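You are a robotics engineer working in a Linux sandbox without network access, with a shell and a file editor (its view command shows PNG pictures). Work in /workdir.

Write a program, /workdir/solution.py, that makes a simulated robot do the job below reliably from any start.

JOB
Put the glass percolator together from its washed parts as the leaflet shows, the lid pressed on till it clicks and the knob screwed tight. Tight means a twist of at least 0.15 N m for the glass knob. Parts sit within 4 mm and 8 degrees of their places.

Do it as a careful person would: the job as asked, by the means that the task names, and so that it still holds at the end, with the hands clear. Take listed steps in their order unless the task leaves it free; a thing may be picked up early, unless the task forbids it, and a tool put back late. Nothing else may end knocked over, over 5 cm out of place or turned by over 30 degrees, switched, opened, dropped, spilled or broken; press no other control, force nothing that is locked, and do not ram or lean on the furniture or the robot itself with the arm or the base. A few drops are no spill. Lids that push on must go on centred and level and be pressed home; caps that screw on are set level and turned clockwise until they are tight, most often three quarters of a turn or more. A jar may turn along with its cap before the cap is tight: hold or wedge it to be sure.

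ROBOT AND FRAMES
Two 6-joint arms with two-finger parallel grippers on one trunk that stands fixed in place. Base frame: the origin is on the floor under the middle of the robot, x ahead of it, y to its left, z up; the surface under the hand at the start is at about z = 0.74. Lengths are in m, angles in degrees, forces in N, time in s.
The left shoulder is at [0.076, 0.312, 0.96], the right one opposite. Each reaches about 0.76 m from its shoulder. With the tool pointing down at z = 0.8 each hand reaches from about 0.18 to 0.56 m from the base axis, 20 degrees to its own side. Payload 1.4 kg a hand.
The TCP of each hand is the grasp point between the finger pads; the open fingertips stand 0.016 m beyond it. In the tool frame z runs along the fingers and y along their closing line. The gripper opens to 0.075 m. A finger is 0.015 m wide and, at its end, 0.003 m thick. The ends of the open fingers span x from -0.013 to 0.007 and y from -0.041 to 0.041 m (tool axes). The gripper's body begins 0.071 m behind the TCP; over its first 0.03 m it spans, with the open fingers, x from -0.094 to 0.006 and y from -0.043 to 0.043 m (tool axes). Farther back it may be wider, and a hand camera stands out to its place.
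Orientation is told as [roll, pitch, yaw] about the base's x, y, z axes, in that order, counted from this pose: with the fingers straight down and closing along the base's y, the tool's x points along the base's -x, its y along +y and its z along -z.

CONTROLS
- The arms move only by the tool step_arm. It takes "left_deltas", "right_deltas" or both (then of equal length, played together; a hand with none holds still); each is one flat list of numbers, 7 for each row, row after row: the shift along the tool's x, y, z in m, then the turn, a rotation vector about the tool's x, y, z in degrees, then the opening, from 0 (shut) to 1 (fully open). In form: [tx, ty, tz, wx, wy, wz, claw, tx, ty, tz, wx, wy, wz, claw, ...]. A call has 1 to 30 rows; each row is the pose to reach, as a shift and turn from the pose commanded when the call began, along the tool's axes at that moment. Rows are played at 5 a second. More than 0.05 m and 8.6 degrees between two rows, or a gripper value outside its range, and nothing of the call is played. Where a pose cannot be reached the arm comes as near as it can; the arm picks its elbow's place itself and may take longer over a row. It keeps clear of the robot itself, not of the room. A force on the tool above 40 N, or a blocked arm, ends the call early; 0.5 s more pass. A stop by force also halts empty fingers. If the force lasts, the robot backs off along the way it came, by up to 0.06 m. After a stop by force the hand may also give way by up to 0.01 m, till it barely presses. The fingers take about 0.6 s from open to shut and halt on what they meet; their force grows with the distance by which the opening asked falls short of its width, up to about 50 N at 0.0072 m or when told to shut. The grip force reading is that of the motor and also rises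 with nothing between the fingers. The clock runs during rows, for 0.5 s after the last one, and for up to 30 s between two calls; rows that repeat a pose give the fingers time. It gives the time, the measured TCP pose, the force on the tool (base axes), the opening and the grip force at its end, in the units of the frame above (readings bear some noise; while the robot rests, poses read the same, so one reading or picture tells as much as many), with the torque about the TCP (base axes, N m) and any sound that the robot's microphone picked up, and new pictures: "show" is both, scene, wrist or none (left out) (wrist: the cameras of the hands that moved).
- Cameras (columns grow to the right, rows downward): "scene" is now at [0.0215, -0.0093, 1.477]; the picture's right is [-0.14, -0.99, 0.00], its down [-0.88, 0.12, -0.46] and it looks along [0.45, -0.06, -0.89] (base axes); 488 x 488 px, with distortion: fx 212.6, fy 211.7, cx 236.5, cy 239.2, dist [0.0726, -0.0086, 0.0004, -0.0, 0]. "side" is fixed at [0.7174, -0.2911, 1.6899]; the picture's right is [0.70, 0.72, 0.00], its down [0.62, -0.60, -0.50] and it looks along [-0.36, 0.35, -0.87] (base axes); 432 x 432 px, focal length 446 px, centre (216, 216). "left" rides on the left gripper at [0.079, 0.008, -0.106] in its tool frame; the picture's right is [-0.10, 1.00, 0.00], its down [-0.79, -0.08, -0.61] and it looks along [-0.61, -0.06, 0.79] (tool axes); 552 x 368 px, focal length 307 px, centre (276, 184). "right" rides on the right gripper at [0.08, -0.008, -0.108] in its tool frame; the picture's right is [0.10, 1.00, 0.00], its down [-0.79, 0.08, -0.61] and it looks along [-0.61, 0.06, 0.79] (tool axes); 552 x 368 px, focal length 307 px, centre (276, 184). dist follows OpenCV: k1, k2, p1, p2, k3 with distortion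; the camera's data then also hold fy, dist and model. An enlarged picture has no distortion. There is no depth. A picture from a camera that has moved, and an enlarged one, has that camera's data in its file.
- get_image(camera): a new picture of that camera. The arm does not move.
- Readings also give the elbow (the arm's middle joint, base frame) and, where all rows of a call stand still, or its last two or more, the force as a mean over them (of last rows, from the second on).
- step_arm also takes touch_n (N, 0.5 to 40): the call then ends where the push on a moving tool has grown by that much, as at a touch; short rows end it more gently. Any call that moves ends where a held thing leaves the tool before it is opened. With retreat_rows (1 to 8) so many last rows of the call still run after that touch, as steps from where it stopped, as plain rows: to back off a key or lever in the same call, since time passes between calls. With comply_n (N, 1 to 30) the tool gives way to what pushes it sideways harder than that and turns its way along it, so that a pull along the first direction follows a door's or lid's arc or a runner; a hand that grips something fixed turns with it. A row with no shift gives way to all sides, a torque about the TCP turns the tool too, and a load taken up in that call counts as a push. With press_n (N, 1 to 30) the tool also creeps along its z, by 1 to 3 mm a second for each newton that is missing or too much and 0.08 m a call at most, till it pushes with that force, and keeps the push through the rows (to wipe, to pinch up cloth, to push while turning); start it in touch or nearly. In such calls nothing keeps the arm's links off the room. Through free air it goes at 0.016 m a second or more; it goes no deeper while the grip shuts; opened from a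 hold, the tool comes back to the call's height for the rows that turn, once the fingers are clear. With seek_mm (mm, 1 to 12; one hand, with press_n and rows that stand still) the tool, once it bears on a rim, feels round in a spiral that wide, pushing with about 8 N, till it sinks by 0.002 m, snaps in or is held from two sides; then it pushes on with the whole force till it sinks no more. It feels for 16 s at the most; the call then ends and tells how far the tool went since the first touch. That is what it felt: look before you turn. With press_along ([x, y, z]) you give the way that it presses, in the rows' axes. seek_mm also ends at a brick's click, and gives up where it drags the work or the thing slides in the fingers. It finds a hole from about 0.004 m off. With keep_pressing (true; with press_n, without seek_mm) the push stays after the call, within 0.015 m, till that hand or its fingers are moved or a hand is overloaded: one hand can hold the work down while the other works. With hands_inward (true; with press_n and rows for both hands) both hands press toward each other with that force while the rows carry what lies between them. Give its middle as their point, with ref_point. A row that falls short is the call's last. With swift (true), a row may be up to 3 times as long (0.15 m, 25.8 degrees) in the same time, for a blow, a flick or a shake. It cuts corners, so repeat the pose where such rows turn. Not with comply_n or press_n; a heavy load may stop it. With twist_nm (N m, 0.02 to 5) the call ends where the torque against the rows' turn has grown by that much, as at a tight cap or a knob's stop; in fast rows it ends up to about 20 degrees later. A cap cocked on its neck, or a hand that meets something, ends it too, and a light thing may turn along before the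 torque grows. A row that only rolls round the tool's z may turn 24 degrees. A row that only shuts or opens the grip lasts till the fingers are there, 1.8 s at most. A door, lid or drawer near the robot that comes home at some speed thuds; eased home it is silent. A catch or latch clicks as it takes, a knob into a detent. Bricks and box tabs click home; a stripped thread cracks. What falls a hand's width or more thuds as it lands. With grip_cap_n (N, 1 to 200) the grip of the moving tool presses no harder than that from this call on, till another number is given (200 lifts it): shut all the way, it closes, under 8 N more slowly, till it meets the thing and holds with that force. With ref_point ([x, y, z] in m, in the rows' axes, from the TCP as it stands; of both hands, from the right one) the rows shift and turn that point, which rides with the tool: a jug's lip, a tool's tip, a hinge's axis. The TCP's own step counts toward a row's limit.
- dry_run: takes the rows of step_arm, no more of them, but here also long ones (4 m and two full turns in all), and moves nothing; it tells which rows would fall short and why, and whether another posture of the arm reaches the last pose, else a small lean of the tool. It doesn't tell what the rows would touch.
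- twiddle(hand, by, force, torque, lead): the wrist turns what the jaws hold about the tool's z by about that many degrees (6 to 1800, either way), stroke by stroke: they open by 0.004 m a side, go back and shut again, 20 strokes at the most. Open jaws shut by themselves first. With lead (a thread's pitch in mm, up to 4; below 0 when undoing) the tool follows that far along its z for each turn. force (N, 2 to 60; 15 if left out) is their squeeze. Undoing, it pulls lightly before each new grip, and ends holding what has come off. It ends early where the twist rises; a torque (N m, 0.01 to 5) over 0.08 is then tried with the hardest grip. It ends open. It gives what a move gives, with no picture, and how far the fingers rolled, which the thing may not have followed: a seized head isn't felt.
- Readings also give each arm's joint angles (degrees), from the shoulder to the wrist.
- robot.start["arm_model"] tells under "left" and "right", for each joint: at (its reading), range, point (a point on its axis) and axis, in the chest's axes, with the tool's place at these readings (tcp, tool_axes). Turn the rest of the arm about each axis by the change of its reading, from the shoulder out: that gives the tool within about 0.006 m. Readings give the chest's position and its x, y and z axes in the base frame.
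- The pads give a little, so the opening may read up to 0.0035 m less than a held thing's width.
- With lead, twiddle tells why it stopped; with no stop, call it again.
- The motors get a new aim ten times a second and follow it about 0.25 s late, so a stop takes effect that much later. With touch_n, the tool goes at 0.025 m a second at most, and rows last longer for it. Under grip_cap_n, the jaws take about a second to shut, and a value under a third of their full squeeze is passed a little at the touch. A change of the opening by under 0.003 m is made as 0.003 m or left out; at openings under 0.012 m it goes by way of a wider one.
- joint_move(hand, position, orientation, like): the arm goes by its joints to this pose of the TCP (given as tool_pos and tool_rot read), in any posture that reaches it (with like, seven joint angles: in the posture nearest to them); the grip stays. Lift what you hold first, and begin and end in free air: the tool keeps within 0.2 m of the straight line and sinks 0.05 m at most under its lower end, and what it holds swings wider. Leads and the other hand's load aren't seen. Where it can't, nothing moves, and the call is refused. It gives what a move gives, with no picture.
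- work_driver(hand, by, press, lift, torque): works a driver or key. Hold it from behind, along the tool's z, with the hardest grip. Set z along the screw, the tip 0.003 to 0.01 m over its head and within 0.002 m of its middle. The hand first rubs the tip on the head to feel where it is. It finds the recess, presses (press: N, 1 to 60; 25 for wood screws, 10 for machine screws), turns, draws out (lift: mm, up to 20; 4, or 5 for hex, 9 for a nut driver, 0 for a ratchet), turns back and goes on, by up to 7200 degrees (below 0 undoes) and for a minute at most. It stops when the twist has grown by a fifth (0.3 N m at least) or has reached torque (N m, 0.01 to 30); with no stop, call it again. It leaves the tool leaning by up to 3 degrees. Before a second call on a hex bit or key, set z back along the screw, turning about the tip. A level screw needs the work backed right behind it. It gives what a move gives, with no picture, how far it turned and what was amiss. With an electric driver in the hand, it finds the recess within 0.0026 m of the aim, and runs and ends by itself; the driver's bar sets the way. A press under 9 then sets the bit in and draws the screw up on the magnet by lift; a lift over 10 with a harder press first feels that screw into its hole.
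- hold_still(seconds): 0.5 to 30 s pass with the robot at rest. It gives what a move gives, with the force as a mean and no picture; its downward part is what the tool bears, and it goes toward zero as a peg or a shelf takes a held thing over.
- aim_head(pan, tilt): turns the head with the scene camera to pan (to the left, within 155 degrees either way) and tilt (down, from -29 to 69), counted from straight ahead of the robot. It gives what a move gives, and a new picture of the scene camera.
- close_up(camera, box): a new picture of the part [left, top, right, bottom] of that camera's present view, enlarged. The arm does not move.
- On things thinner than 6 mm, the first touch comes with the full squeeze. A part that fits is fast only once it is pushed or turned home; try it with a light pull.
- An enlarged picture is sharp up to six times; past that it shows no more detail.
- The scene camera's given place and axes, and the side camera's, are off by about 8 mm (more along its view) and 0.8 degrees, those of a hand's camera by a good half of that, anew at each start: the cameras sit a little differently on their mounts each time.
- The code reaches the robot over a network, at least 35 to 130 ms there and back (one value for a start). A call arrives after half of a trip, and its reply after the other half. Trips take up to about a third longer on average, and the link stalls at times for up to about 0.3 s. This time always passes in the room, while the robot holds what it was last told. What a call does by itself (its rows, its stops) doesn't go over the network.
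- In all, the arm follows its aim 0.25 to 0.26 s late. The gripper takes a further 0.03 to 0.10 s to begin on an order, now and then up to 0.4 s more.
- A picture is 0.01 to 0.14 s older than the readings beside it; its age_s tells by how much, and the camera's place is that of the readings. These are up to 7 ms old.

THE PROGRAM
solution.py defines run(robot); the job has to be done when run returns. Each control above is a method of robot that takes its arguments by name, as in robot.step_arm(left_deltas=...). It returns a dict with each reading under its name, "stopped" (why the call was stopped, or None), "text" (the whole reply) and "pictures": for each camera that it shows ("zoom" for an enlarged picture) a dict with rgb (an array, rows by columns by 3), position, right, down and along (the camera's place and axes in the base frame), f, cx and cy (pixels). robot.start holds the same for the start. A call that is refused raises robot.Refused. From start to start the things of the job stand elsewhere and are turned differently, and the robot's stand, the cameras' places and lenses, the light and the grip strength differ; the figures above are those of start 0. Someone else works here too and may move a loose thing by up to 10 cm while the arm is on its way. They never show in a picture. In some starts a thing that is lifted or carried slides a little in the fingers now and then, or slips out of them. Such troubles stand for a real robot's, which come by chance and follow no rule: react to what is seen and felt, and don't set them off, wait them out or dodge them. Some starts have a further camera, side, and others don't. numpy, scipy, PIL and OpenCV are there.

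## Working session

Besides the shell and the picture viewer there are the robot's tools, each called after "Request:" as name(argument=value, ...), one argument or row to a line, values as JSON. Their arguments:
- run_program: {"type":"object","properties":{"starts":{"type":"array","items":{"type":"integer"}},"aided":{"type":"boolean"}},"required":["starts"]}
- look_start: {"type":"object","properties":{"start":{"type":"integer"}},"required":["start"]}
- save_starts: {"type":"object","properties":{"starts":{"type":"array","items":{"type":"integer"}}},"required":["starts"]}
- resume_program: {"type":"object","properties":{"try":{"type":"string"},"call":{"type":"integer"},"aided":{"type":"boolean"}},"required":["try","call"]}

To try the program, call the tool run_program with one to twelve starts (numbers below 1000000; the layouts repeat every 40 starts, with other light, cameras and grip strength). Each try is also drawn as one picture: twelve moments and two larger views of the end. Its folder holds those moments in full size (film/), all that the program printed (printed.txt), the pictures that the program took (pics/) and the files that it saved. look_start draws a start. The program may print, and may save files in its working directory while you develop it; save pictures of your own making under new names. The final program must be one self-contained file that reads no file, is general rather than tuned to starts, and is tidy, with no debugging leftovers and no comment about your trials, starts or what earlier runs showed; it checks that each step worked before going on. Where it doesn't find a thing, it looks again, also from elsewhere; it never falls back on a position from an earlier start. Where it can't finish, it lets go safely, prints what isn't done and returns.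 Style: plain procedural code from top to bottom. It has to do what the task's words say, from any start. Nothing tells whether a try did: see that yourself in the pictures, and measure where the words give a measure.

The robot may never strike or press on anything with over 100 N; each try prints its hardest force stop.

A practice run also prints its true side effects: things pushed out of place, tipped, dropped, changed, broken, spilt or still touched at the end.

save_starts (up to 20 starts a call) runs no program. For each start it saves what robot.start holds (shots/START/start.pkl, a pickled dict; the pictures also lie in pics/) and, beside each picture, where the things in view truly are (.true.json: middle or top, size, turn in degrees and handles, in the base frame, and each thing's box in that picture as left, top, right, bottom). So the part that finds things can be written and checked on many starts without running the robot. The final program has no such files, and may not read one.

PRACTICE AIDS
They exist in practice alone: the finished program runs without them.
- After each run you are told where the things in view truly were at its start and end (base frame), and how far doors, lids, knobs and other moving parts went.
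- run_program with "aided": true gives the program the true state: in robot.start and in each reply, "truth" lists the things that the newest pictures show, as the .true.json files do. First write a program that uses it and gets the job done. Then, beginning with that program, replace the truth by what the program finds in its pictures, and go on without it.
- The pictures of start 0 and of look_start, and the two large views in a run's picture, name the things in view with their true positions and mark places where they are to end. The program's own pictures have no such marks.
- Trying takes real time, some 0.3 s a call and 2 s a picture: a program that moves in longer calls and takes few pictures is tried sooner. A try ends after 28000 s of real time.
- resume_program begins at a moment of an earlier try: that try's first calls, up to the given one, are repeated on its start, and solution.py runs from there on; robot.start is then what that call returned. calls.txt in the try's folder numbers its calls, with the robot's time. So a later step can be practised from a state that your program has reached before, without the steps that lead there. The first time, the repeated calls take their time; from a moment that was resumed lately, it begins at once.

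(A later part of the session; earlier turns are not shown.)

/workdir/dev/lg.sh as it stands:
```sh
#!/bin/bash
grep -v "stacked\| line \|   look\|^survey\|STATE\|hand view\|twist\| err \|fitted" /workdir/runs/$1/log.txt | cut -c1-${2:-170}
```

```bash
cd /workdir; cat src/g_pick.py
```

```text
# ---------------------------------------------------------------- taking a part

# The part's width where it is gripped, how high above its underside the fingertips go, and the squeeze in N.
GRIP = {STEM: (0.0078, 0.095, 30), SPRING: (0.013, 0.004, 10), COLLAR: (0.020, 0.0015, 20), BASKET: (0.0124, 0.024, 30),
        FILTER: (0.021, 0.006, 20), PLATE: (0.0176, 0.004, 20), LID: (0.028, 0.0195, 40), RING: (0.0045, -0.005, 12),
        KNOB: (0.038, 0.004, 30), POT: (0.0027, 0.121, 30)}
# The share of its edges that a hand's camera has to find for the part to count as seen.
GOOD = {POT: 0.42, STEM: 0.3, SPRING: 0.25, COLLAR: 0.45, BASKET: 0.45, FILTER: 0.55, PLATE: 0.45, LID: 0.45,
        RING: 0.55, KNOB: 0.35}
# For a part that has tipped over: the tilts at which it rests, where along its axis it is gripped and its width there,
# and from how far askew it falls into the next better rest.
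TIPPED = {STEM: ((100,), 0.095, 0.0078, 22), SPRING: ((90,), 0.009, 0.013, 15), COLLAR: ((90,), 0.0045, 0.020, 45),
          BASKET: ((90, 180), 0.018, 0.060, 28), FILTER: ((131, 180), 0.001, 0.053, 65),
          PLATE: ((148, 180), 0.001, 0.059, 72), RING: ((24, 90), 0, 0.0045, 90), KNOB: ((90, 180), 0.010, 0.038, 25)}
PAD, TIP = np.array([-0.001, 0, 0.011]), FINGER_OUTLINE[2] * [1, 0, 1] / 1000
RING_WALL, SHUT = 0.0174, 0.0015
POT_BODY = np.array([[0.046, 0], [0.046, 0.13], [0, 0.13]])
YAWS = np.arange(-105, 106, 15.0)


def standing(pose):
    return pose[2, 2] > 0.8


def heart(name):
    """The point on the part's axis round which the most of it lies."""
    return UP * min(SIZE[name][1] / 2, 0.018)


def lowest(name, rot):
    """How far the part reaches down from its origin when it is turned like this."""
    profile = MODELS[name]["profile"] if name != SPRING else np.array([[0.0065, 0], [0.0065, 0.018]])
    return (profile @ [-np.hypot(*rot[:2, 2]), rot[2, 2]]).min()


def resting(name, at, yaw, tilt):
    """The pose of a part that rests with its heart over that point and its top tilted toward that yaw."""
    rot = Rotation.from_euler("yz", [tilt, yaw], degrees=True).as_matrix()
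    return frame(rot, at - np.r_[(rot @ heart(name))[:2], lowest(name, rot)])


def foot(name, pose, yaw=0.0):
    """The point that a grip of the part is reckoned from: the middle of its underside, if it stands."""
    ground = pose[2, 3] + lowest(name, pose[:3, :3])
    if name == RING:
        # On its blocks the ring has room beneath it. It is gripped a little inside of its wall's middle,
        # so that it can only tip toward the far side.
        wall = pose[2, 3] - RING_WALL * level(yaw - 90) @ pose[:3, 2]
        ground = -np.inf if ground > TABLE + 0.016 else ground - 0.0005
        return np.r_[(pose[:3, 3] + 0.001 * level(yaw + 90))[:2], max(wall, ground - GRIP[name][1])]
    if standing(pose) or name not in TIPPED:
        return pose[:3, 3]
    at = carry(pose, UP * TIPPED[name][1])
    return np.r_[at[:2], max(at[2] - 0.007, ground + 0.0015) - GRIP[name][1]]


def grip_pose(name, at, yaw, pitch):
    """The tool's pose that grips the part when it stands at that point."""
    rot = attitude(yaw, pitch)
    pos = at - rot @ (PAD + [0.002, RING_WALL, 0] if name == RING else PAD)
    pos[..., 2] = at[..., 2] + GRIP[name][1] - (rot[..., 2, :] @ FINGER_OUTLINE[1:3].T / 1000).min(-1)
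    return frame(rot, pos)


def wide_gap(name, stands=True):
    if stands:
        return GRIP[name][0] + (0.014 if name in (BASKET, RING) else 0.02)
    return min(TIPPED[name][2] + 0.02, FULL_GAP)


def stand_off(world, name, at):
    """From where the hand comes to a part: from above, and from the front where the part is close to the robot,
    unless the pot stands there."""
    front = np.clip(0.26 - at[..., :1], 0, 0.04)
    if POT in world["parts"]:
        front = front * (np.linalg.norm((at + [0.13, 0, 0] - pot_axis(world))[..., :2], axis=-1, keepdims=True) > 0.09)
    return UP * (0.06 if name == STEM else 0.045) + level(0) * front


def postures(world, arm, goals, away, gap, skip):
    """Joint angles for these tool poses, and a cost for each:
    it has to be reached, also so far away, with room round it."""
    shape, cost = goals.shape[:-2], np.full(goals.shape[:-2], np.inf)
    q, high = np.zeros(shape + (6,)), np.zeros(shape + (6,))
    ok = np.hypot(*np.moveaxis(carry(goals, np.array([[-0.044, 0, -0.17]]))[..., 0, :2] - arm["base"][:2], -1, 0)) < 0.6
    for poses, out in ((goals, q), (shifted(goals, away), high)):
        if ok.any():
            out[ok], miss = inverse(arm, poses[ok], None if out is q else q[ok])
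            ok[ok] = miss < 0.001
    if ok.any():
        room = np.minimum(*(clearance(world, arm, each[ok], gap, None, skip) for each in (q, high)))
        straight = np.maximum(ELBOW[0] + 18 - np.minimum(q[ok][:, 2], high[ok][:, 2]), 0)
        cost[ok] = np.abs(q[ok][:, 5]) / 100 + (straight / 9) ** 2 + crowding(room)
    return q, cost


def vantage(world, arm, goals, points, aside, gap):
    """Joint angles from which the hand's camera takes in these points and so much round them, with few of them
    behind the hand, the pot or the robot's platform: for the first of these tool poses that will do, or for one
    that is farther back or leans less."""
    poses, cost = [], []
    for rank, goal in enumerate(goals):
        for back in (0, 0.025, 0.05, 0.08):
            for lean in (0, 10, 20):
                rot = turn(goal[:3, 1] * np.radians(lean)) @ goal[:3, :3]
                poses.append(frame(rot, goal[:3, 3] - back * np.cross(goal[:3, 1], UP)))
                cost.append(rank / len(goals) + back / 0.06 + lean / 15)
    q, miss = inverse(arm, np.array(poses))
    around = (points[:, None] + aside * level(np.arange(0, 360, 90))).reshape(-1, 3)
    own = [carry(arm["grasp"], MODELS[arm["held"]]["at"])] if arm["held"] else []
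    hulls = [ConvexHull(corners).equations for corners in hand_bodies(gap) + own]
    platform = ConvexHull(box_corners(PLATFORM)).equations
    for k, pose in enumerate(poses):
        uv = project(dict(arm["lens"], camera=pose @ arm["mount"]), around)[0]
        in_tool = carry(np.linalg.inv(pose), points)
        hidden = np.any([behind_hull(planes, in_tool, arm["mount"][:3, 3]) for planes in hulls], 0)
        eye = carry(pose, arm["mount"][:3, 3])
        hidden |= behind_hull(platform, points, eye)
        if POT in world["parts"]:
            hidden |= behind_solid(POT_BODY, points - pot_axis(world), eye - pot_axis(world))
        outside = np.maximum(np.maximum(-uv, uv - arm["lens"]["size"]), 0).max()
        cost[k] += min(outside / 15, 20) + 12 * hidden.mean() ** 2
    cost += np.minimum(crowding(clearance(world, arm, q, gap, load(arm))), 50) + 1000 * (miss > 0.002)
    if cost.min() > 50:
        raise Trouble("the %s hand has no room to look" % arm["hand"])
    return q[cost.argmin()]


def higher(pose):
    """This tool pose, and some above it from which the camera sees farther in under the robot's platform."""
    return [pose, shifted(pose, 0.07 * UP), shifted(pose, [0.04, 0, 0.13])]


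def spun(pose, angles):
    return [pose @ frame(turn(UP * np.radians(angle)), np.zeros(3)) for angle in angles]


def locate_spring(pose, pic, aside):
    """The spring's turns are all alike, so it fits nearly as well farther away and tilted: try such poses as well."""
    m = MODELS[SPRING]
    found = locate(m, spun(pose, range(0, 360, 30)), pic, aside, aside, spin=20)
    for _ in range(2):
        middle, axis = carry(found[0], heart(SPRING)), found[0][:3, 2]
        way = unit(middle - pic["camera"][:3, 3])
        deeper = np.linspace(-0.01, 0.01, 5)[:, None]
        rots = turn(11 * deeper * np.sign(way @ axis) * unit(np.cross(way, axis)))
        guesses = frame(rots, middle + deeper * way - rots @ middle) @ found[0]
        best = locate(m, [each for guess in guesses for each in spun(guess, (-35, 0, 35))], pic, 0.002, 0, 16, spin=20)
        if best[1] < found[1] + 0.01:
            break
        found = best
    return found


def look(arm, name, pose, aside, solids=()):
    """Find the part near that pose in a new picture.
    Gives its pose, the share of it that was found, and the covariance."""
    m = MODELS[name]
    pic = snap(arm, carry(pose, m["at"][m["at"][:, 2] > 0.1] if name == POT else m["at"]), aside + 0.003)
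    pic["solids"] = solids
    if name == SPRING:
        return locate_spring(pose, pic, aside)
    found = locate(m, [pose], pic, aside, aside)
    if aside > 0.01 and found[1] < GOOD[name] + 0.15:
        middle = carry(pose, m["at"].mean(0))
        rots = turn(level(np.arange(0, 360, 45)) * np.radians(4))
        again = locate(m, frame(rots, middle - rots @ middle) @ pose, pic, aside, aside, 8)
        return max(found, again, key=lambda x: x[1])
    # Of two fits that are about as good, the one that is nearer to what was expected is kept.
    near = fit(m, pose, [pic], (0.01, 0.01, 0.01, 6, 6, 0.01), spans=(4, 3, 2, 2))
    return near if near[1] > found[1] - 0.05 else found


def look_tipped(arm, name, at, aside):
    """Find the part near that point in any of the ways in which it can rest. Upright is the likeliest."""
    pic, finds = snap(arm, at[None] + heart(name), aside + max(SIZE[name])), []
    yaws = range(0, 180 if name == SPRING else 360, 5 if name == STEM else 10)
    for tilt in (0, *TIPPED[name][0]):
        poses = [resting(name, at, yaw, tilt) for yaw in (yaws if tilt % 180 else [0])]
        if name == SPRING:
            poses = [each for pose in poses for each in spun(pose, (0, 90, 180, 270))]
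        deep = 0 if tilt % 180 else 0.02
        pose, score, cov = locate(MODELS[name], poses, pic, aside, deep, 12, spin=30 if name == SPRING else 0.01)
        # Seen edge on, the rims of a part fit any straight line.
        finds.append((pose, min(score, 2 * least_found(MODELS[name], pose, pic)), cov))
    return max(finds, key=lambda x: x[1] + 0.03 * standing(x[0]))


def reach(arm, goal, **options):
    """Move the tool in a straight line to that pose, or as near to it as the joints allow."""
    now = tool_pose(arm)
    share = np.linspace(0, 1, 2 + int(np.linalg.norm(goal[:3, 3] - now[:3, 3]) / 0.012))[1:, None]
    rots = turn(share * turn_of(goal[:3, :3] @ now[:3, :3].T)) @ now[:3, :3]
    line = frame(rots, now[:3, 3] + share * (goal[:3, 3] - now[:3, 3]))
    path, miss = inverse(arm, line, joints(arm), 1.0)
    if miss.max() > 0.015:
        raise Trouble("the %s hand does not reach so far" % arm["hand"])
    glide(arm, path, **options)


def rise(arm, by, **options):
    reach(arm, shifted(tool_pose(arm), UP * by), **options)


def settle(arm, point, goal, aside, deep):
    """Bring a point that rides with the tool to the goal, within so much aside and so much in height.
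    It goes no deeper once the hand bears on something."""
    for _ in range(3):
        at = carry(tool_pose(arm), point)
        if arm["force"][2] > BEARING:
            goal = np.r_[goal[:2], max(goal[2], at[2] + 0.001)]
        if np.hypot(*(goal - at)[:2]) < aside and abs(goal[2] - at[2]) < deep:
            break
        tolerance = np.array([aside * 80, deep * 110, 9, aside * 150, 9, 9])
        creep(arm, way_to(arm, point, goal, [0, 1, 3]), tolerance)


def look_swung(arm, name):
    """Find the held part where it has swung round in the fingers. The ring can also roll round its own wall."""
    m, angles = MODELS[name], np.radians(np.arange(-60, 61, 12))
    rots = turn([[roll, pitch, 0] for roll in (angles if name == RING else [0]) for pitch in angles])
    poses = tool_pose(arm) @ frame(rots, PAD - rots @ PAD) @ arm["grasp"]
    pic = snap(arm, carry(poses, m["at"][::20]).reshape(-1, 3), 0.005)
    return locate(m, poses, pic, 0.008, 0, 12, tilt=12, spin=20 if name == SPRING else 0.01)


def see_grip(arm):
    """See how the part lies in the fingers. Gives whether that is still about as it was gripped."""
    name, before = arm["held"], tool_pose(arm) @ arm["grasp"]
    if arm["opening"] < max(GRIP[name][0] * 0.6 - 0.002, SHUT):
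        raise Trouble("the %s is not in the fingers" % name)
    found = look(arm, name, before, 0.004)
    if found[1] < GOOD[name] + 0.08:
        found = max(found, look(arm, name, before, 0.02), key=lambda x: x[1])
    if found[1] < GOOD[name] * 0.7:
        found = look_swung(arm, name)
        if found[1] < GOOD[name]:
            return False
    arm["grasp"] = np.linalg.inv(tool_pose(arm)) @ found[0]
    return angle_between(found[0][:3, 2], before[:3, 2]) < 18


def check_grip(arm):
    arm["slipped"] = not see_grip(arm)
    if arm["slipped"]:
        raise Trouble("the %s has slipped in the fingers" % arm["held"])


def on_table(arm, name, pose):
    """A fit that puts the part well under the table's top has the wrong scale: bring it up along the line of sight."""
    under = TABLE - pose[2, 3] - lowest(name, pose[:3, :3])
    line = carry(pose, heart(name)) - carry(tool_pose(arm), arm["mount"][:3, 3])
    return shifted(pose, line * under / line[2]) if under > 0.011 else pose


def is_hub(arm, pose, score):
    """Whether what looks like the collar is rather the hub of a bigger part."""
    at = upright(np.r_[pose[:2, 3], TABLE])
    return any(look(arm, name, at, 0.012)[1] > max(GOOD[name] + 0.1, score - 0.05) for name in (BASKET, FILTER, PLATE))


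def sight(world, arm, name):
    """Find the part from where the hand is about to take it, and note where it stands or lies."""
    pose, rough = world["parts"][name], name in world["rough"]
    aside = unsure(arm, pose[:3, 3]) + 0.008 * rough
    seen, score, cov = look(arm, name, pose, aside)
    may_lie = name in TIPPED and (rough or name == world["handled"] or not standing(pose))
    at, eye = carry(pose, heart(name)), carry(tool_pose(arm), arm["mount"][:3, 3])
    for window in (aside, 0.006) if may_lie and score < GOOD[name] + 0.22 else ():
        # First a wide look, then a close one at the best find.
        tipped = look_tipped(arm, name, np.r_[at[:2], rests_on(world, None, at)], window)
        seen, score, cov = tipped if tipped[1] > score + 0.03 else (seen, score, cov)
        line = carry(seen, heart(name)) - eye
        at = eye + line * (at[2] - eye[2]) / line[2]
    if score < GOOD[name] or name == COLLAR and rough and is_hub(arm, seen, score):
        world["not at"].append((name, pose[:3, 3]))
        del world["parts"][name]
        distrust(arm)
        raise Trouble("the %s is not where it was" % name)
    if min(seen[2, 2], pose[2, 2]) > 0.98:
        seen = learn(arm, seen, cov, pose[:3, 3], 12 if rough else 3)
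    world["parts"][name] = on_table(arm, name, seen)
    world["rough"].discard(name)
    return world["parts"][name]


def sight_again(arm, name, pose):
    """Find the part from close by. Near the robot its platform may hide it."""
    seen, score, _ = look(arm, name, pose, 0.006)
    if score < GOOD[name] + 0.15:
        wider = look(arm, name, pose, 0.015)
        seen, score, _ = wider if wider[1] > score + 0.03 else (seen, score, _)
    if score < 0.85 * GOOD[name] and pose[0, 3] > 0.24:
        raise Trouble("the %s is not under the hand" % name)
    # A weak fit that is far off is worth less than what was seen before.
    far = np.linalg.norm(carry(seen - pose, heart(name))) > 0.007
    return pose if score < GOOD[name] * (1 if far else 0.35) else on_table(arm, name, seen)


def grip(arm, name, pose):
    """Shut the fingers on the part that is at this pose. They draw it to their middle."""
    set_gap(arm, 0, grip_cap_n=GRIP[name][2])
    send(arm, [arm["aim"]] * 3)
    grasp = np.linalg.inv(tool_pose(arm)) @ pose
    centring = RING_WALL * (name == RING) - carry(grasp, UP * (GRIP[name][1] + 0.006))[1]
    arm["held"], arm["grasp"] = name, shifted(grasp, [0, centring, 0])


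def pick(world, arm, name, yaw, pitch):
    """Take the part and lift it. Gives False, with nothing touched, if it turns out to lie otherwise than was thought,
    or too far away."""
    before = world["parts"][name]
    at, gap = foot(name, before, yaw), wide_gap(name, standing(before))
    above = shifted(grip_pose(name, at, yaw, pitch), stand_off(world, name, at))
    points, wider = carry(before, MODELS[name]["at"][::9]), min(gap + 0.015, FULL_GAP)
    world["failed"].append((arm["hand"], yaw, pitch))
    travel(world, arm, vantage(world, arm, higher(above), points, unsure(arm, at) / 2, wider), wider)
    seen = sight(world, arm, name)
    if standing(seen) != standing(before) or not standing(seen) and angle_between(seen[:3, 2], before[:3, 2]) > 30:
        world["failed"].pop()
        return False
    if 0.25 < np.hypot(*seen[:2, 2]) and not standing(seen):
        yaw += (heading(seen[:3, 2]) - yaw + 90) % 180 - 90
    goal = grip_pose(name, foot(name, seen, yaw), yaw, pitch)
    if inverse(arm, goal, joints(arm), 1.0)[1] > 0.002:
        return False
    above = shifted(goal, stand_off(world, name, at))
    if np.linalg.norm(above - tool_pose(arm)) > 0.2 or np.hypot(*(above - tool_pose(arm))[:2, 3]) > 0.015:
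        reach(arm, above)
    for height in (SIZE[name][1] - GRIP[name][1] + 0.005 if standing(seen) else 0.02, 0):
        goal = shifted(grip_pose(name, foot(name, seen, yaw), yaw, pitch), UP * height)
        reach(arm, goal, gap=gap, pace=0.5, free=height > 0)
        if height == 0:
            settle(arm, PAD, carry(goal, PAD), 0.001, 0.003)
        seen = sight_again(arm, name, seen)
    goal = grip_pose(name, foot(name, seen, yaw), yaw, pitch)
    settle(arm, PAD, carry(goal, PAD), 0.001 if name == RING else 0.0015, 0.0015)
    grip(arm, name, seen)
    del world["parts"][name]
    world["not at"], world["over pot"], world["handled"] = [], None, name
    rise(arm, 0.015, pace=0.5)
    reach(arm, shifted(goal, stand_off(world, name, at)))
    arm["slipped"] = not see_grip(arm)
    world["failed"] = world["failed"][-1:] if arm["slipped"] else []
    return True


def let_go(arm, gap):
    set_gap(arm, gap)
    arm["held"], arm["slipped"] = None, False


def put_down(world, arm, at, yaw, pitch):
    """Set the held part on the table at that point."""
    name, rot = arm["held"], attitude(yaw, pitch)
    axis = rot @ arm["grasp"][:3, 2]
    if abs(axis[2]) > 0.8:
        askew = turn_of(swing(axis, UP * np.sign(axis[2])))
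        rot = turn(askew * min(1, np.radians(5) / np.linalg.norm(askew))) @ rot
    held = frame(rot, np.zeros(3)) @ arm["grasp"]
    low = min(held[2, 3] + lowest(name, held[:3, :3]), (FINGER_OUTLINE @ rot[2]).min() / 1000)
    goal = frame(rot, at - np.r_[carry(held, heart(name))[:2], low])
    travel(world, arm, inverse(arm, shifted(goal, UP * 0.03))[0])
    reach(arm, shifted(goal, UP * -0.003), pace=0.3, free=False)
    note("down", name)
    held = tool_pose(arm) @ arm["grasp"]
    let_go(arm, min(arm["opening"] + (0.014 if name in (BASKET, RING) else 0.02), FULL_GAP))
    tilt = min(angle_between(held[:3, 2], way) for way in ((UP, -UP) if name in (SPRING, COLLAR) else (UP,)))
    rest = 0 if name not in TIPPED or tilt < TIPPED[name][3] + 10 else TIPPED[name][0][0]
    world["parts"][name] = resting(name, np.r_[carry(held, heart(name))[:2], TABLE], heading(held[:3, 2]), rest)
    world["rough"].add(name)
    world["over pot"] = None
    rise(arm, max(0.04, TABLE + max(SIZE[name]) + 0.035 - tool_pose(arm)[2, 3]), pace=0.5)
```

```bash
cd /workdir; for s in 192 392 312 352 432; do echo "== $s"; dev/lg.sh 081_start$s 200 | sed -n '11,$p' | grep -v "tipped brass"; done
```

```text
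== 192
  95 lowered spring  true-pot [-0.21 -1.2 ] z 76 tilt 0 | bel [ 0.37  0.21 75.4 ] F [ 1. -0. -0.]
  98 released spring  true-pot [-0.21 -1.2 ] z 62 tilt 0 F [ 1. -1.  1.]
  118 route collar cost=12.78 left=0.0 yaw=-15.0 pitch=0.0 goal=[ 0.37 -0.21  0.74 15.    0.  ]
  !! 126 None ["right hand out of reach, approached as far as the arm can: row 7 (row 7: the arm would meet the robot's body; short by 0.006 m and 0.0 degrees)"]
PRINT 126 brass collar: the right arm stopped: out of reach
  127 trouble collar  true-pot [-133.21   27.8 ] z 0 tilt 0 F [ 0. -1.  2.]
PRINT 147 brass collar: no hand can take the brass collar where it is
  148 trouble collar  true-pot [-133.21   27.8 ] z 0 tilt 0 F [ 1. -0.  1.]
PRINT 184 brass collar: no hand can take the brass collar where it is
  185 trouble collar  true-pot [-133.21   27.8 ] z 0 tilt 0 F [-1.  1. -0.]
PRINT 221 brass collar: no hand can take the brass collar where it is
  222 trouble collar  true-pot [-133.21   27.8 ] z 0 tilt 0 F [0. 0. 0.]
PRINT 258 brass collar: no hand can take the brass collar where it is
  259 trouble collar  true-pot [-133.21   27.8 ] z 0 tilt 0 F [ 1. -1. -0.]
PRINT 262 not done: brass collar, coffee basket, mesh filter, spreader plate, pot lid, sealing ring, glass knob
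PRINT 263 END 551s [('stem', 4, 0), ('spring', 62, 0), ('collar', 0, 0), ('basket', 0, 0), ('filter', 0, 0), ('plate', 0, 0), ('lid', 0, 0), ('ring', 20, 0), ('knob', 0, 0)]
peak MB 507
== 392
  90 lowered spring  true-pot [ 0.79 -2.2 ] z 83 tilt 0 | bel [ 0.45 -0.74 83.04] F [ 0. -0. -0.]
  93 released spring  true-pot [ 0.79 -2.2 ] z 62 tilt 0 F [-0.  1. -0.]
  96 route collar cost=4.58 left=1.0 yaw=-30.0 pitch=0.0 goal=[0.37 0.3  0.74 0.   0.  ]
PRINT 100 brass collar: the brass collar is not where it was
  101 trouble collar  true-pot [-133.21   27.8 ] z 0 tilt 0 F [0. 1. 0.]
  114 route collar cost=3.87 left=0.0 yaw=-30.0 pitch=-10.0 goal=0.0
PRINT 119 brass collar: the brass collar is not where it was
  120 trouble collar  true-pot [-133.21   27.8 ] z 0 tilt 0 F [ 1.  1. -0.]
  158 route pot slide=8.91 left=0.0 shift=[ 31.75 -20.88  -0.  ]
  171 rim pot  true-pot [0. 0.] z 0 tilt 0 F [-1. -1.  0.]
  MOVED 175 percolator pot [0.319, -0.036, 0.806] [0.352, -0.058, 0.806] 91.0 91.0 0
  175 slid pot  true-pot [0. 0.] z 0 tilt 0 F [-0. -0. -0.]
  178 route collar cost=10.3 left=0.0 yaw=15.0 pitch=10.0 goal=[ 0.28  0.06  0.74 75.   10.  ]
  !! 181 None ["right hand out of reach, approached as far as the arm can: row 7 (row 7: the arm would meet the robot's body; short by 0.013 m and 0.0 degrees)"]
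PRINT 181 brass collar: the right arm stopped: out of reach
  182 trouble collar  true-pot [-167.21   49.8 ] z 0 tilt 0 F [ 1. -1.  1.]
  216 route collar cost=10.38 left=0.0 yaw=-15.0 pitch=10.0 goal=[ 0.28  0.06  0.74 75.   10.  ]
  !! 224 None ["right hand out of reach, approached as far as the arm can: row 7 (row 7: the arm would meet the robot's body; short by 0.009 m and 0.0 degrees)"]
PRINT 224 brass collar: the right arm stopped: out of reach
  225 trouble collar  true-pot [-167.21   49.8 ] z 0 tilt 0 F [0. 1. 0.]
  259 route collar cost=13.65 left=0.0 yaw=15.0 pitch=10.0 goal=[ 0.37 -0.24  0.74 45.   10.  ]
  !! 267 None ["right hand out of reach, approached as far as the arm can: row 7 (row 7: the arm would meet the robot's body; short by 0.01 m and 0.0 degrees)"]
PRINT 267 brass collar: the right arm stopped: out of reach
  268 trouble collar  true-pot [-167.21   49.8 ] z 0 tilt 0 F [0. 1. 0.]
PRINT 272 not done: brass collar, coffee basket, mesh filter, spreader plate, pot lid, sealing ring, glass knob
PRINT 273 END 527s [('stem', 4, 0), ('spring', 62, 0), ('collar', 0, 0), ('basket', 0, 0), ('filter', 0, 0), ('plate', 0, 0), ('lid', 0, 0), ('ring', 20, 0), ('knob', 0, 0)]
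peak MB 509
== 312
  85 lowered spring  true-pot [ 0.79 -0.2 ] z 80 tilt 0 | bel [ 0.65  1.04 80.16] F [ 0. -1.  0.]
  88 released spring  true-pot [ 0.79 -0.2 ] z 62 tilt 0 F [-0.  1. -0.]
  108 route collar cost=12.45 left=0.0 yaw=-15.0 pitch=0.0 goal=[ 0.37 -0.21  0.74 15.    0.  ]
PRINT 114 brass collar: the brass collar is not where it was
  115 trouble collar  true-pot [-133.21   27.8 ] z 0 tilt 0 F [ 1. -1. -0.]
  151 route pot slide=8.51 left=0.0 shift=[ 30.42 -22.77  -0.  ]
  162 rim pot  true-pot [0. 0.] z 0 tilt 0 F [ 0. -2.  0.]
  MOVED 166 percolator pot [0.319, -0.034, 0.806] [0.352, -0.056, 0.806] 93.0 94.0 0
  166 slid pot  true-pot [0. 0.] z 0 tilt 0 F [-1. -0. -0.]
  169 route collar cost=10.6 left=0.0 yaw=15.0 pitch=10.0 goal=[ 0.28  0.06  0.74 60.   10.  ]
  !! 172 None ["right hand out of reach, approached as far as the arm can: row 7 (row 7: the arm would meet the robot's body; short by 0.013 m and 0.0 degrees)"]
PRINT 172 brass collar: the right arm stopped: out of reach
  173 trouble collar  true-pot [-167.82   47.77] z 0 tilt 0 F [1. 0. 1.]
  205 route collar cost=13.74 left=0.0 yaw=0.0 pitch=10.0 goal=[ 0.28  0.06  0.74 60.   10.  ]
  swung brass collar s0.03 axis [-0.38 -0.03  0.92]
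  227 picked collar grasp=[-5.25  0.19 27.73] open=19.4 pitch=7.92 roll=-1.45 true-pot [-163.82   48.77] z 36 tilt 1 | bel [-164.18   50.34   26.77] F [-0.  1.  0.]
  230 down collar  true-pot [-81.82 129.77] z 3 tilt 3 | bel [-79.14 128.7   -2.62] F [-1. -3.  0.]
  232 route collar cost=1.2 left=0.0 yaw=60.0 pitch=-16.0 goal=0.0
  253 picked collar grasp=[ 0.45 -0.07 18.29] open=19.2 pitch=-16.53 roll=0.14 true-pot [-77.82 133.77] z 46 tilt 0 | bel [-72.73 134.56  48.39] F [ 1.  0. -1.]
  315 entered collar ok=1.0 true-pot [ 0.18 -2.23] z 138 tilt 3 | bel [ -1.28   0.09 137.82] F [-0.  0. -1.]
  317 lowered collar  true-pot [-0.82 -2.23] z 83 tilt 1 | bel [-1.16  0.8  82.43] F [ 0.  1. -0.]
  320 released collar  true-pot [-0.82 -2.23] z 80 tilt 0 F [ 1. -1. -0.]
PRINT 323 giving up: upto
PRINT 326 not done: coffee basket, mesh filter, spreader plate, pot lid, sealing ring, glass knob
PRINT 327 END 557s [('stem', 4, 0), ('spring', 62, 0), ('collar', 80, 0), ('basket', 0, 0), ('filter', 0, 0), ('plate', 0, 0), ('lid', 0, 0), ('ring', 20, 0), ('knob', 0, 0)]
peak MB 503
== 352
  92 lowered spring  true-pot [ 0.79 -2.2 ] z 77 tilt 0 | bel [ 1.21 -1.24 76.72] F [-1.  1.  0.]
  95 released spring  true-pot [ 0.79 -1.2 ] z 62 tilt 0 F [ 2. -0.  0.]
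  120 route pot slide=10.19 left=0.0 shift=[ 30.3  -22.93  -0.  ]
  131 rim pot  true-pot [0. 0.] z 0 tilt 0 F [-1. -2.  0.]
  MOVED 135 percolator pot [0.318, -0.035, 0.807] [0.351, -0.059, 0.806] 92.0 92.0 0
  135 slid pot  true-pot [0. 0.] z 0 tilt 0 F [-0.  1.  1.]
  138 route collar cost=10.69 left=0.0 yaw=15.0 pitch=10.0 goal=[ 0.25  0.06  0.74 60.   10.  ]
  !! 141 None ["right hand out of reach, approached as far as the arm can: row 7 (row 7: the arm would meet the robot's body; short by 0.003 m and 0.0 degrees)"]
PRINT 141 brass collar: the right arm stopped: out of reach
  142 trouble collar  true-pot [-166.41   50.79] z 0 tilt 0 F [ 1. -0.  1.]
  176 route collar cost=13.06 left=0.0 yaw=0.0 pitch=10.0 goal=[ 0.25  0.06  0.74 60.   10.  ]
  swung brass collar s0.03 axis [ 0.04 -0.01  1.  ]
  200 picked collar grasp=[-4.04  0.04 27.77] open=19.1 pitch=7.8 roll=-0.31 true-pot [-163.41   50.79] z 33 tilt 1 | bel [-164.7    50.41   25.  ] F [ 0. -0. -0.]
  203 down collar  true-pot [-96.41 129.79] z 1 tilt 3 | bel [-93.61 126.91  -3.32] F [-0. -1. -0.]
  205 route collar cost=0.82 left=0.0 yaw=75.0 pitch=-22.0 goal=0.0
  220 picked collar grasp=[ 0.91  0.07 19.19] open=18.5 pitch=-22.27 roll=-0.04 true-pot [-86.41 134.79] z 47 tilt 0 | bel [-81.38 134.76  48.8 ] F [ 0.  1. -1.]
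  243 entered collar ok=1.0 true-pot [-0.41 -1.21] z 142 tilt 2 | bel [  0.03  -0.83 142.4 ] F [0. 0. 0.]
  245 lowered collar  true-pot [-1.41 -2.21] z 83 tilt 1 | bel [-1.    0.09 83.05] F [1. 1. 0.]
  248 released collar  true-pot [-1.41 -2.21] z 80 tilt 0 F [1. 0. 0.]
PRINT 251 giving up: upto
PRINT 254 not done: coffee basket, mesh filter, spreader plate, pot lid, sealing ring, glass knob
PRINT 255 END 431s [('stem', 4, 0), ('spring', 62, 0), ('collar', 80, 0), ('basket', 0, 0), ('filter', 0, 0), ('plate', 0, 0), ('lid', 0, 0), ('ring', 20, 0), ('knob', 0, 0)]
peak MB 502
== 432
  105 lowered spring  true-pot [ 0.79 -1.2 ] z 82 tilt 0 | bel [ 0.02  0.13 82.59] F [ 2. -1. -0.]
  108 released spring  true-pot [ 0.79 -1.2 ] z 62 tilt 0 F [ 1. -0. -0.]
  133 route pot slide=8.72 left=0.0 shift=[ 30.15 -23.13  -0.  ]
  145 rim pot  true-pot [0. 0.] z 0 tilt 0 F [1. 0. 0.]
  MOVED 149 percolator pot [0.319, -0.035, 0.807] [0.35, -0.057, 0.806] 94.0 94.0 0
  149 slid pot  true-pot [0. 0.] z 0 tilt 0 F [-1. -0.  0.]
  152 route collar cost=11.04 left=0.0 yaw=15.0 pitch=10.0 goal=[ 0.25  0.03  0.74 60.   10.  ]
  !! 155 None ["right hand out of reach, approached as far as the arm can: row 6 (row 6: the arm would meet the robot's body; short by 0.006 m and 0.0 degrees)"]
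PRINT 155 brass collar: the right arm stopped: out of reach
  156 trouble collar  true-pot [-165.82   48.77] z 0 tilt 0 F [ 2. -1.  1.]
  190 route collar cost=12.49 left=0.0 yaw=0.0 pitch=10.0 goal=[ 0.25  0.06  0.74 60.   10.  ]
  swung brass collar s0.16 axis [-0.45 -0.08  0.89]
  212 picked collar grasp=[-2.81  0.16 17.15] open=19.0 pitch=14.2 roll=-1.25 true-pot [-163.82   50.77] z 44 tilt 0 | bel [-164.88   50.22   44.41] F [ 1.  1. -1.]
  215 down collar  true-pot [-100.82  132.77] z 0 tilt 4 | bel [-100.68  130.43    3.06] F [-2. -4.  1.]
  217 route collar cost=0.93 left=0.0 yaw=90.0 pitch=-22.0 goal=0.0
  238 picked collar grasp=[ 2.75 -0.21 18.05] open=19.0 pitch=-22.18 roll=0.51 true-pot [-88.82 132.77] z 45 tilt 0 | bel [-87.23 134.48  46.39] F [ 0.  0. -0.]
  256 entered collar ok=1.0 true-pot [ 0.18 -0.23] z 140 tilt 2 | bel [ -1.44   1.12 141.06] F [ 1.  1. -1.]
  258 lowered collar  true-pot [ 0.18 -0.23] z 82 tilt 0 | bel [-0.28  0.32 82.  ] F [ 0.  0. -1.]
  261 released collar  true-pot [ 0.18 -0.23] z 80 tilt 0 F [-1.  0.  0.]
PRINT 264 giving up: upto
PRINT 267 not done: coffee basket, mesh filter, spreader plate, pot lid, sealing ring, glass knob
PRINT 268 END 477s [('stem', 4, 0), ('spring', 62, 0), ('collar', 80, 0), ('basket', 0, 0), ('filter', 0, 0), ('plate', 0, 0), ('lid', 0, 0), ('ring', 20, 0), ('knob', 0, 0)]
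peak MB 495
```

```bash
cd /workdir; grep -n -E "^ *(18[3-9]|19[0-2])\b" runs/081_start72/moves.txt | cut -c1-330; cat src/x_dev.py
```

```text
69:184 l park>travel>travel>glide n26 aim [-77.53  -6.61 104.36  78.47  91.21  -2.1 ] q [-76.95  -5.66 105.51  77.09  90.24  -1.21] tcp [111.5 492.7 992. ] F [-0. -0.  1.] sag [-0.04 -0.2  -0.11 -0.04 -0.07 -0.14]
70:186 r pick>travel>travel>glide n33 aim [52.91 25.3  86.83 77.15 81.73 37.71] q [52.35 24.08 87.91 76.13 82.82 37.19] tcp [207.7 -30.6 932.3] F [-1. -0. -1.] sag [-0.05 -0.05 -0.14 -0.1   0.   -0.02]
71:191 r pick>pick>reach>glide n11 aim [ 58.06  32.5  113.36  40.43  82.68  42.57] q [ 56.14  27.7  108.31  50.48  82.76  40.6 ] tcp [191.8 -31.  833.1] F [ 0. -1.  1.] sag [-0.05 -0.05 -0.1  -0.1   0.   -0.08]


import pickle, time
LOGF=open('log.txt','w')
def log(*a): print(*a,file=LOGF,flush=True)
class Jpg(list):
    def append(s,x): list.append(s,(x[0],cv2.imencode('.jpg',x[1][...,::1])[1]))
PICS=Jpg(); TR={}; T0=time.time(); W={}
np.set_printoptions(precision=2,suppress=True,linewidth=200)
def truth(cam='scene'):
    r=W['robot'].get_image(camera=cam)
    for t in r.get('truth',[]):
        o=TR.get(t['name'])
        if o and t['name']!=W.get('name') and t['name'] not in W['world']['stack'] and np.linalg.norm(np.subtract(o['centre'],t['centre']))>0.004: log('  MOVED',W['robot'].n,t['name'],o['centre'],t['centre'],o['yaw'],t['yaw'],t['tilt'])
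        TR[t['name']]=t
    return r
def tpose(n):
    t=TR[n]; c=np.array(t['centre']); c[2]=t['foot_top_z'][0]
    if n==POT: c-=0.0118*level(t['yaw'])
    return frame(turn(UP*np.radians(t['yaw'])),c)
def note(what,name,**kw):
    s=' '.join('%s=%s'%(k,np.round(1.0*v,2)) for k,v in kw.items())
    if what not in('line','route','stroke') and (what!='twist' or kw['extra']>0.06 or kw['by']<13):
        arm=W['arm']; r=truth(arm['hand']); PICS.append((what+' '+name,r['pictures'][arm['hand']]['rgb']))
        if name in TR:
            t=TR[name]; s+=' true-pot %s z %.0f tilt %s'%(1000*(tpose(name)-tpose(POT))[:2,3],1000*(t['foot_top_z'][0]-TABLE),t['tilt'])
        if arm['held']:
            h=tool_pose(arm)@arm['grasp']; s+=' | bel %s'%(1000*(h-W['world']['parts'][POT])[:3,3])
        s+=' F %s'%arm['force'].round(0)
        if name==KNOB and KNOB in TR: s+=' yaws %s'%[TR[n]['yaw'] for n in (KNOB,LID,POT)]
        if what=='twist': PICS.pop()
    elif what=='twist': return
    log(' ',W['robot'].n,what,name.split()[1],s)
def overlay(m,pose,pic):
    pts,uv,normal,seen=outline(m,pose,pic); seen&=in_view(pic,pts,uv); im=(255*(pic["rgb"]/255.)**0.8).astype(np.uint8)
    if seen.any():
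        off,st=edge_offsets(pic,uv[seen],normal[seen],2)
        for (u,v),o,s in zip(uv[seen],off,st): cv2.circle(im,(int(u*16),int(v*16)),18,(0,255,0) if s>0.4 and abs(o)<1 else (255,0,255),-1,cv2.LINE_AA,4)
    return im
_snap=snap
def snap(arm,*a):
    W['pic']=_snap(arm,*a); return W['pic']
_look=look
def look(arm,name,pose,aside,solids=()):
    r=_look(arm,name,pose,aside,solids); PICS.append(('%s %.2f'%(name,r[1]),overlay(MODELS[name],r[0],W['pic'])))
    if VERB: log('   look',name,'s%.2f'%r[1],'d',1000*carry(r[0]-pose,MODELS[name]['at'].mean(0)),'tilt',np.degrees(r[0][:2,2]))
    return r
_ss=see_stacked
def see_stacked(world,arm,name,*a):
    s=_ss(world,arm,name,*a); p=world['stack'][name]; PICS.append(('in %s %.2f'%(name,s),overlay(MODELS[name],world['parts'][POT]@p,W['pic'])))
    if VERB: log('   stacked',name,'s%.2f'%s,'top',1000*world['parts'][POT][:3,:3]@carry(p,UP*SIZE[name][1]),'z %.1f'%(p[2,3]*1000),'tilt',np.degrees(p[:2,2]))
    return s
_nw=new_world
def new_world(robot):
    if RESUME: return restore(robot)
    W['robot']=robot; world=_nw(robot); W['world']=world; W['arm']=world['arms']['left']
    for t in robot.start.get('truth',[]): TR[t['name']]=t
    return world
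_fm=find_mount
def find_mount(arm):
    if not RESUME: log('mount',round(_fm(arm),2))
_tiles=head_tiles
def head_tiles(robot):
    t=_tiles(robot); truth(); W['ns']=W.get('ns',0)+1
    pickle.dump(([{k:p[k] for k in ('rgb','camera','f','centre','free')} for p in t],dict(TR)),open('tiles.pkl' if W['ns']==1 and not RESUME else 'again%d.pkl'%W['ns'],'wb')); return t
_fa=from_above
def from_above(tiles,table=None):
    p=_fa(tiles,table)
    if table is not None:
        W['nh']=W.get('nh',0)+1; pickle.dump(([{k:p[k] for k in ('rgb','camera','f','centre','free')} for p in tiles],dict(TR),table),open('hand%d.pkl'%W['nh'],'wb')); log('  hand view',W['robot'].n,p['camera'][:3,3])
    return p
_lt=look_tipped
def look_tipped(arm,name,at,aside):
    r=_lt(arm,name,at,aside); PICS.append(('tipped %s %.2f'%(name,r[1]),overlay(MODELS[name],r[0],W['pic']))); log('  tipped',name,'s%.2f'%r[1],'at',r[0][:3,3]*1000,'axis',r[0][:3,2]); return r
_ls=look_swung
def look_swung(arm,name):
    r=_ls(arm,name); PICS.append(('swung %s %.2f'%(name,r[1]),overlay(MODELS[name],r[0],W['pic']))); log('  swung',name,'s%.2f'%r[1],'axis',r[0][:3,2]); return r
_survey=survey
def survey(world):
    _survey(world); log('survey',{n.split()[1]:(1000*(p-tpose(n))[:3,3]).round().tolist() for n,p in world['parts'].items() if n in TR})
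_travel=travel
def travel(world,arm,*a):
    if 'park' not in [f.name for f in __import__('traceback').extract_stack()]: W['arm']=arm
    _travel(world,arm,*a)
_pick=pick
def pick(world,arm,name,*a):
    r=_pick(world,arm,name,*a)
    if r: note('picked',name,grasp=arm['grasp'][:3,3]*1000,open=arm['opening']*1000,pitch=held_pitch(arm),roll=np.degrees(arm['grasp'][1,2]))
    return r
_back=back_off
def back_off(world):
    if world['parts'] and world['stale']: note('trouble',W['name'])
    _back(world)
class Count:
    def __init__(s,r): s.r=r; s.n=0; s.start=r.start; s.Refused=r.Refused
    def __getattr__(s,k):
        f=getattr(s.r,k)
        def g(**kw):
            s.n+=1; out=f(**kw)
            if k!='close_up' and k!='get_image' and (out.get('stopped') or re.search('click|thud|crack|sound|hear|reach',out['text'])): log('  !!',s.n,out.get('stopped'),re.findall('.*(?:click|thud|crack|sound|hear|reach).*',out['text']))
            return out
        return g
import re, traceback
MOVES=open('moves.txt','w')
_send=send
def send(arm,aims,gap=None,**o):
    try: _send(arm,aims,gap,**o)
    finally:
        a=np.array(aims); st=[f.name for f in traceback.extract_stack()][-5:-1]
        MOVES.write('%d %s %s n%d aim %s q %s tcp %s F %s sag %s\n'%(W['robot'].n,arm['hand'][0],'>'.join(st),len(a),a[max(0,len(a)-2)],arm['q'],(1000*tool_pose(arm)[:3,3]).round(1),arm['force'].round(0),arm['sag'])); MOVES.flush()
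def save(tag):
    w=W['world']; w['robot']=None
    for a in w['arms'].values(): a['robot']=None; a['reply']={k:v for k,v in a['reply'].items() if k!='pictures'}
    pickle.dump((w,TR,W.get('arm',{}).get('hand'),W.get('yaw')),open('state_%d.pkl'%W['robot'].n,'wb')); log('STATE',W['robot'].n,tag)
    for a in w['arms'].values(): a['robot']=W['robot']
    w['robot']=W['robot']
def restore(robot):
    import glob
    w,tr,hand,yaw=pickle.load(open(sorted(glob.glob('/workdir/runs/%s*/state_%d.pkl'%RESUME))[0],'rb')); TR.update(tr); robot.n=RESUME[1]
    w['robot']=robot; W.update(robot=robot,world=w,arm=w['arms'].get(hand,{}),yaw=yaw)
    w.setdefault('pot slid',False); w['margin']=min(w['margin'],0.014); w.setdefault('failed',[]); w.setdefault('handled',None); w.setdefault('over pot',None); w.setdefault('stale',False)
    for a in w['arms'].values(): a['robot']=robot; a.setdefault('adrift',False); a.setdefault('slipped',False); a.setdefault('idle',[]); a.setdefault('stiff',[])
    for h,a in w['arms'].items():
        if 'at first' not in a:
            b=dict(a,error=np.zeros(11),drift=np.eye(4)); b['error'][7]=-1.0; b['doubt']=np.diag(np.square([0.7, 0.3, 0.3, 2.0, 1.3, 2.0, 0.25, 0.5, 25, 25, 15]))
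            at = np.r_[b["base"][:2] * 0.7 + [0.36, 0], 0.8]; e = error_effect(b, inverse(b, frame(attitude(0, -20), at))[0], at)[:3]
            correct(b, e, [0, 0, -3.7] - e @ b["error"], np.diag(np.square([16, 16, 4]))); a['at first']=b['error'],b['doubt']
    if FIX: FIX(w,robot)
    return w
_print=print
def print(*a,**k):
    if not str(a[0]).startswith('fitted'): _print(*a,**k)
    if not k: log('PRINT',W['robot'].n,*a)
_fs=finish_step
def finish_step(world,name):
    if name in world['stack'] and name!=KNOB: return
    if ORDER.index(name)>=UPTO: raise Trouble('upto')
    W['name']=name; save(name); _fs(world,name)
_run=run
def run(robot):
    try:
        _run(Count(robot)); truth(); print('END %.0fs'%(time.time()-T0),[(n.split()[1],round(1000*(TR[n]['foot_top_z'][0]-TABLE)),TR[n]['tilt']) for n in ORDER if n in TR])
    finally:
        for a in W['world']['arms'].values(): log(a['hand'],'err',a['error'],'kick',a['kick'].ravel())
        pickle.dump(list(PICS),open('pics.pkl','wb')); log('peak MB',__import__('resource').getrusage(0).ru_maxrss//1024)
UPTO=9; VERB=True; RESUME=None; FIX=None
```

```bash
cd /workdir; cat dev/t16.py | head -60; for p in 72:191 72:267 192:126 392:181 392:224 392:267 312:172 352:141 432:155; do s=${p%:*}; c=${p#*:}; grep -B1 -E "^$c " runs/081_start$s/moves.txt | cut -c1-200; done; sed -n 1,3p runs/081_start72/calls.txt | cut -c1-300; grep -E "^ *191\b" runs/081_start72/calls.txt | cut -c1-1200
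```

```text
from t5 import *
arm,out=pickle.load(open('/workdir/runs/076_start32/cal.pkl','rb'))
rows=[]
for l,t,y,claw,poses,q,text in out:
    m=re.search(r'short: row (\d+).*?\((.*?)\)',text)
    if not m: print('%3d %3d %3d %.1f none'%(l,t,y,claw)); continue
    k=int(m[1])-1
    if k<3 or 'body' not in m[2]: print('%3d %3d %3d %.1f'%(l,t,y,claw),k,m[2][:90]); continue
    c,r=body_balls(arm,(q[k]+q[k-1])/2,0.0); d=box_distance(c,*PLATFORM)-r; j=d.argmin()
    c2,r2=body_balls(arm,(q[k]+q[k-1])/2,0.075); d2=box_distance(c2,*PLATFORM)-r2
    print('%3d %3d %3d %.1f x=%.3f ball %2d d %.0f | open %.0f'%(l,t,y,claw,poses[k][0,3],j,1000*d[j],1000*d2.min()),m[2][m[2].find('short'):][:36]); rows.append((l,t,y,claw,poses[k],poses[k-1]))
pickle.dump(rows,open('/workdir/tmp/cal_rows.pkl','wb'))
186 r pick>travel>travel>glide n33 aim [52.91 25.3  86.83 77.15 81.73 37.71] q [52.35 24.08 87.91 76.13 82.82 37.19] tcp [207.7 -30.6 932.3] F [-1. -0. -1.] sag [-0.05 -0.05 -0.14 -0.1   0.   -0.02]
191 r pick>pick>reach>glide n11 aim [ 58.06  32.5  113.36  40.43  82.68  42.57] q [ 56.14  27.7  108.31  50.48  82.76  40.6 ] tcp [191.8 -31.  833.1] F [ 0. -1.  1.] sag [-0.05 -0.05 -0.1  -0.1   0.  
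264 l advance>drag>reach>glide n22 aim [ 59.08  27.33 124.52  25.39  91.37  74.6 ] q [ 58.3   26.21 123.58  26.93  90.29  73.7 ] tcp [197.3  20.4 777.1] F [ 0. -0.  0.] sag [-0.01 -0.18 -0.   -0.14 -0
267 l advance>drag>reach>glide n6 aim [ 58.99  29.35 125.07  22.81  91.17  74.25] q [ 58.45  27.43 123.68  25.77  90.38  73.81] tcp [196.9  20.1 770.5] F [ 2. -1.  7.] sag [-0.01 -0.19 -0.   -0.13 -0.
121 r pick>travel>travel>glide n33 aim [48.71 23.1  90.03 73.82 79.24 63.8 ] q [48.1  22.04 91.31 72.58 80.21 62.9 ] tcp [225.  -14.5 929. ] F [ 1. -1.  0.] sag [ 0.    0.16 -0.11  0.07  0.    0.05]
126 r pick>pick>reach>glide n13 aim [ 61.09  23.93 125.27  30.64  92.13  76.55] q [ 57.27  20.33 119.04  41.81  88.02  72.2 ] tcp [187.9 -22.6 826.5] F [ 0. -1.  2.] sag [ 0.    0.04 -0.12  0.03  0.  
179 r pick>travel>travel>glide n18 aim [50.52 28.11 86.07 75.17 82.19 35.65] q [49.88 26.74 85.37 76.43 83.11 34.8 ] tcp [229.8 -29.1 928.5] F [ 0. -2. -1.] sag [-0.05 -0.03 -0.32  0.12  0.    0.12]
181 r pick>pick>reach>glide n11 aim [ 57.01  33.42 109.01  45.84  80.71  42.1 ] q [ 55.59  30.23 105.99  51.34  81.89  40.4 ] tcp [192.2 -26.8 821.1] F [ 1. -1.  1.] sag [-0.05 -0.03 -0.33  0.1   0.  
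219 r pick>travel>travel>glide n33 aim [46.86 23.58 89.69 72.74 78.67 61.96] q [46.21 22.19 90.98 71.58 79.59 61.1 ] tcp [240.3 -20.5 932. ] F [-1. -1. -0.] sag [-0.1   0.03 -0.24 -0.02  0.    0.06]
224 r pick>pick>reach>glide n11 aim [ 53.24  27.14 119.17  38.19  78.14  68.26] q [ 52.16  24.62 115.9   43.48  79.43  66.9 ] tcp [192.6 -25.4 816.8] F [0. 1. 0.] sag [-0.1   0.05 -0.26 -0.03  0.    0
262 r pick>travel>travel>glide n34 aim [50.62 30.7  79.58 79.05 81.66 35.48] q [50.14 29.21 80.9  78.   82.83 34.69] tcp [239.7 -21.3 931.7] F [-2. -2. -1.] sag [-0.08 -0.05 -0.09 -0.13  0.    0.1 ]
267 r pick>pick>reach>glide n11 aim [ 56.89  33.38 109.07  45.71  80.67  41.43] q [ 55.6   30.67 106.18  50.8   81.8   39.8 ] tcp [193.  -26.4 818. ] F [0. 1. 0.] sag [-0.08  0.01 -0.17 -0.11  0.    0
170 r pick>travel>travel>glide n17 aim [51.44 29.01 84.73 75.45 82.07 36.28] q [51.01 28.05 83.43 76.69 83.   35.6 ] tcp [233.4 -21.1 928.7] F [-1. -1. -0.] sag [-0.05 -0.13 -0.1   0.02  0.   -0.  ]
172 r pick>pick>reach>glide n11 aim [ 57.38  34.08 109.78  44.33  81.01  41.44] q [ 55.83  31.1  106.52  50.12  82.38  39.8 ] tcp [196.8 -24.6 815.5] F [1. 0. 1.] sag [-0.05 -0.17 -0.05  0.01  0.   -0
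139 r pick>travel>travel>glide n17 aim [51.43 29.35 84.55 77.82 81.74 36.53] q [50.82 28.   83.94 76.74 82.79 35.9 ] tcp [219.2 -18.9 928.4] F [ 0. -1. -0.] sag [-0.05 -0.19 -0.14 -0.04  0.    0.02]
141 r pick>pick>reach>glide n11 aim [ 57.28  35.13 109.57  43.57  80.75  40.99] q [ 56.24  33.2  107.07  47.78  82.08  39.71] tcp [181.3 -18.1 802.1] F [ 1. -0.  1.] sag [-0.03 -0.18 -0.14 -0.07  0.  
153 r pick>travel>travel>glide n17 aim [51.75 29.88 84.03 75.58 81.84 36.72] q [51.05 28.53 83.12 76.79 82.68 36.01] tcp [227.7 -22.3 928.7] F [-1. -1. -1.] sag [-0.04 -0.05 -0.16  0.04  0.   -0.03]
155 r pick>pick>reach>glide n10 aim [ 56.83  34.52 107.27  47.56  80.66  40.67] q [ 55.83  32.28 104.47  52.09  81.88  39.81] tcp [189.2 -23.3 815.3] F [ 2. -1.  1.] sag [-0.04 -0.07 -0.17  0.06  0.  
1 1.6 s step_arm
2 1.7 s close_up
3 3.1 s step_arm
191 381.4 s step_arm
```

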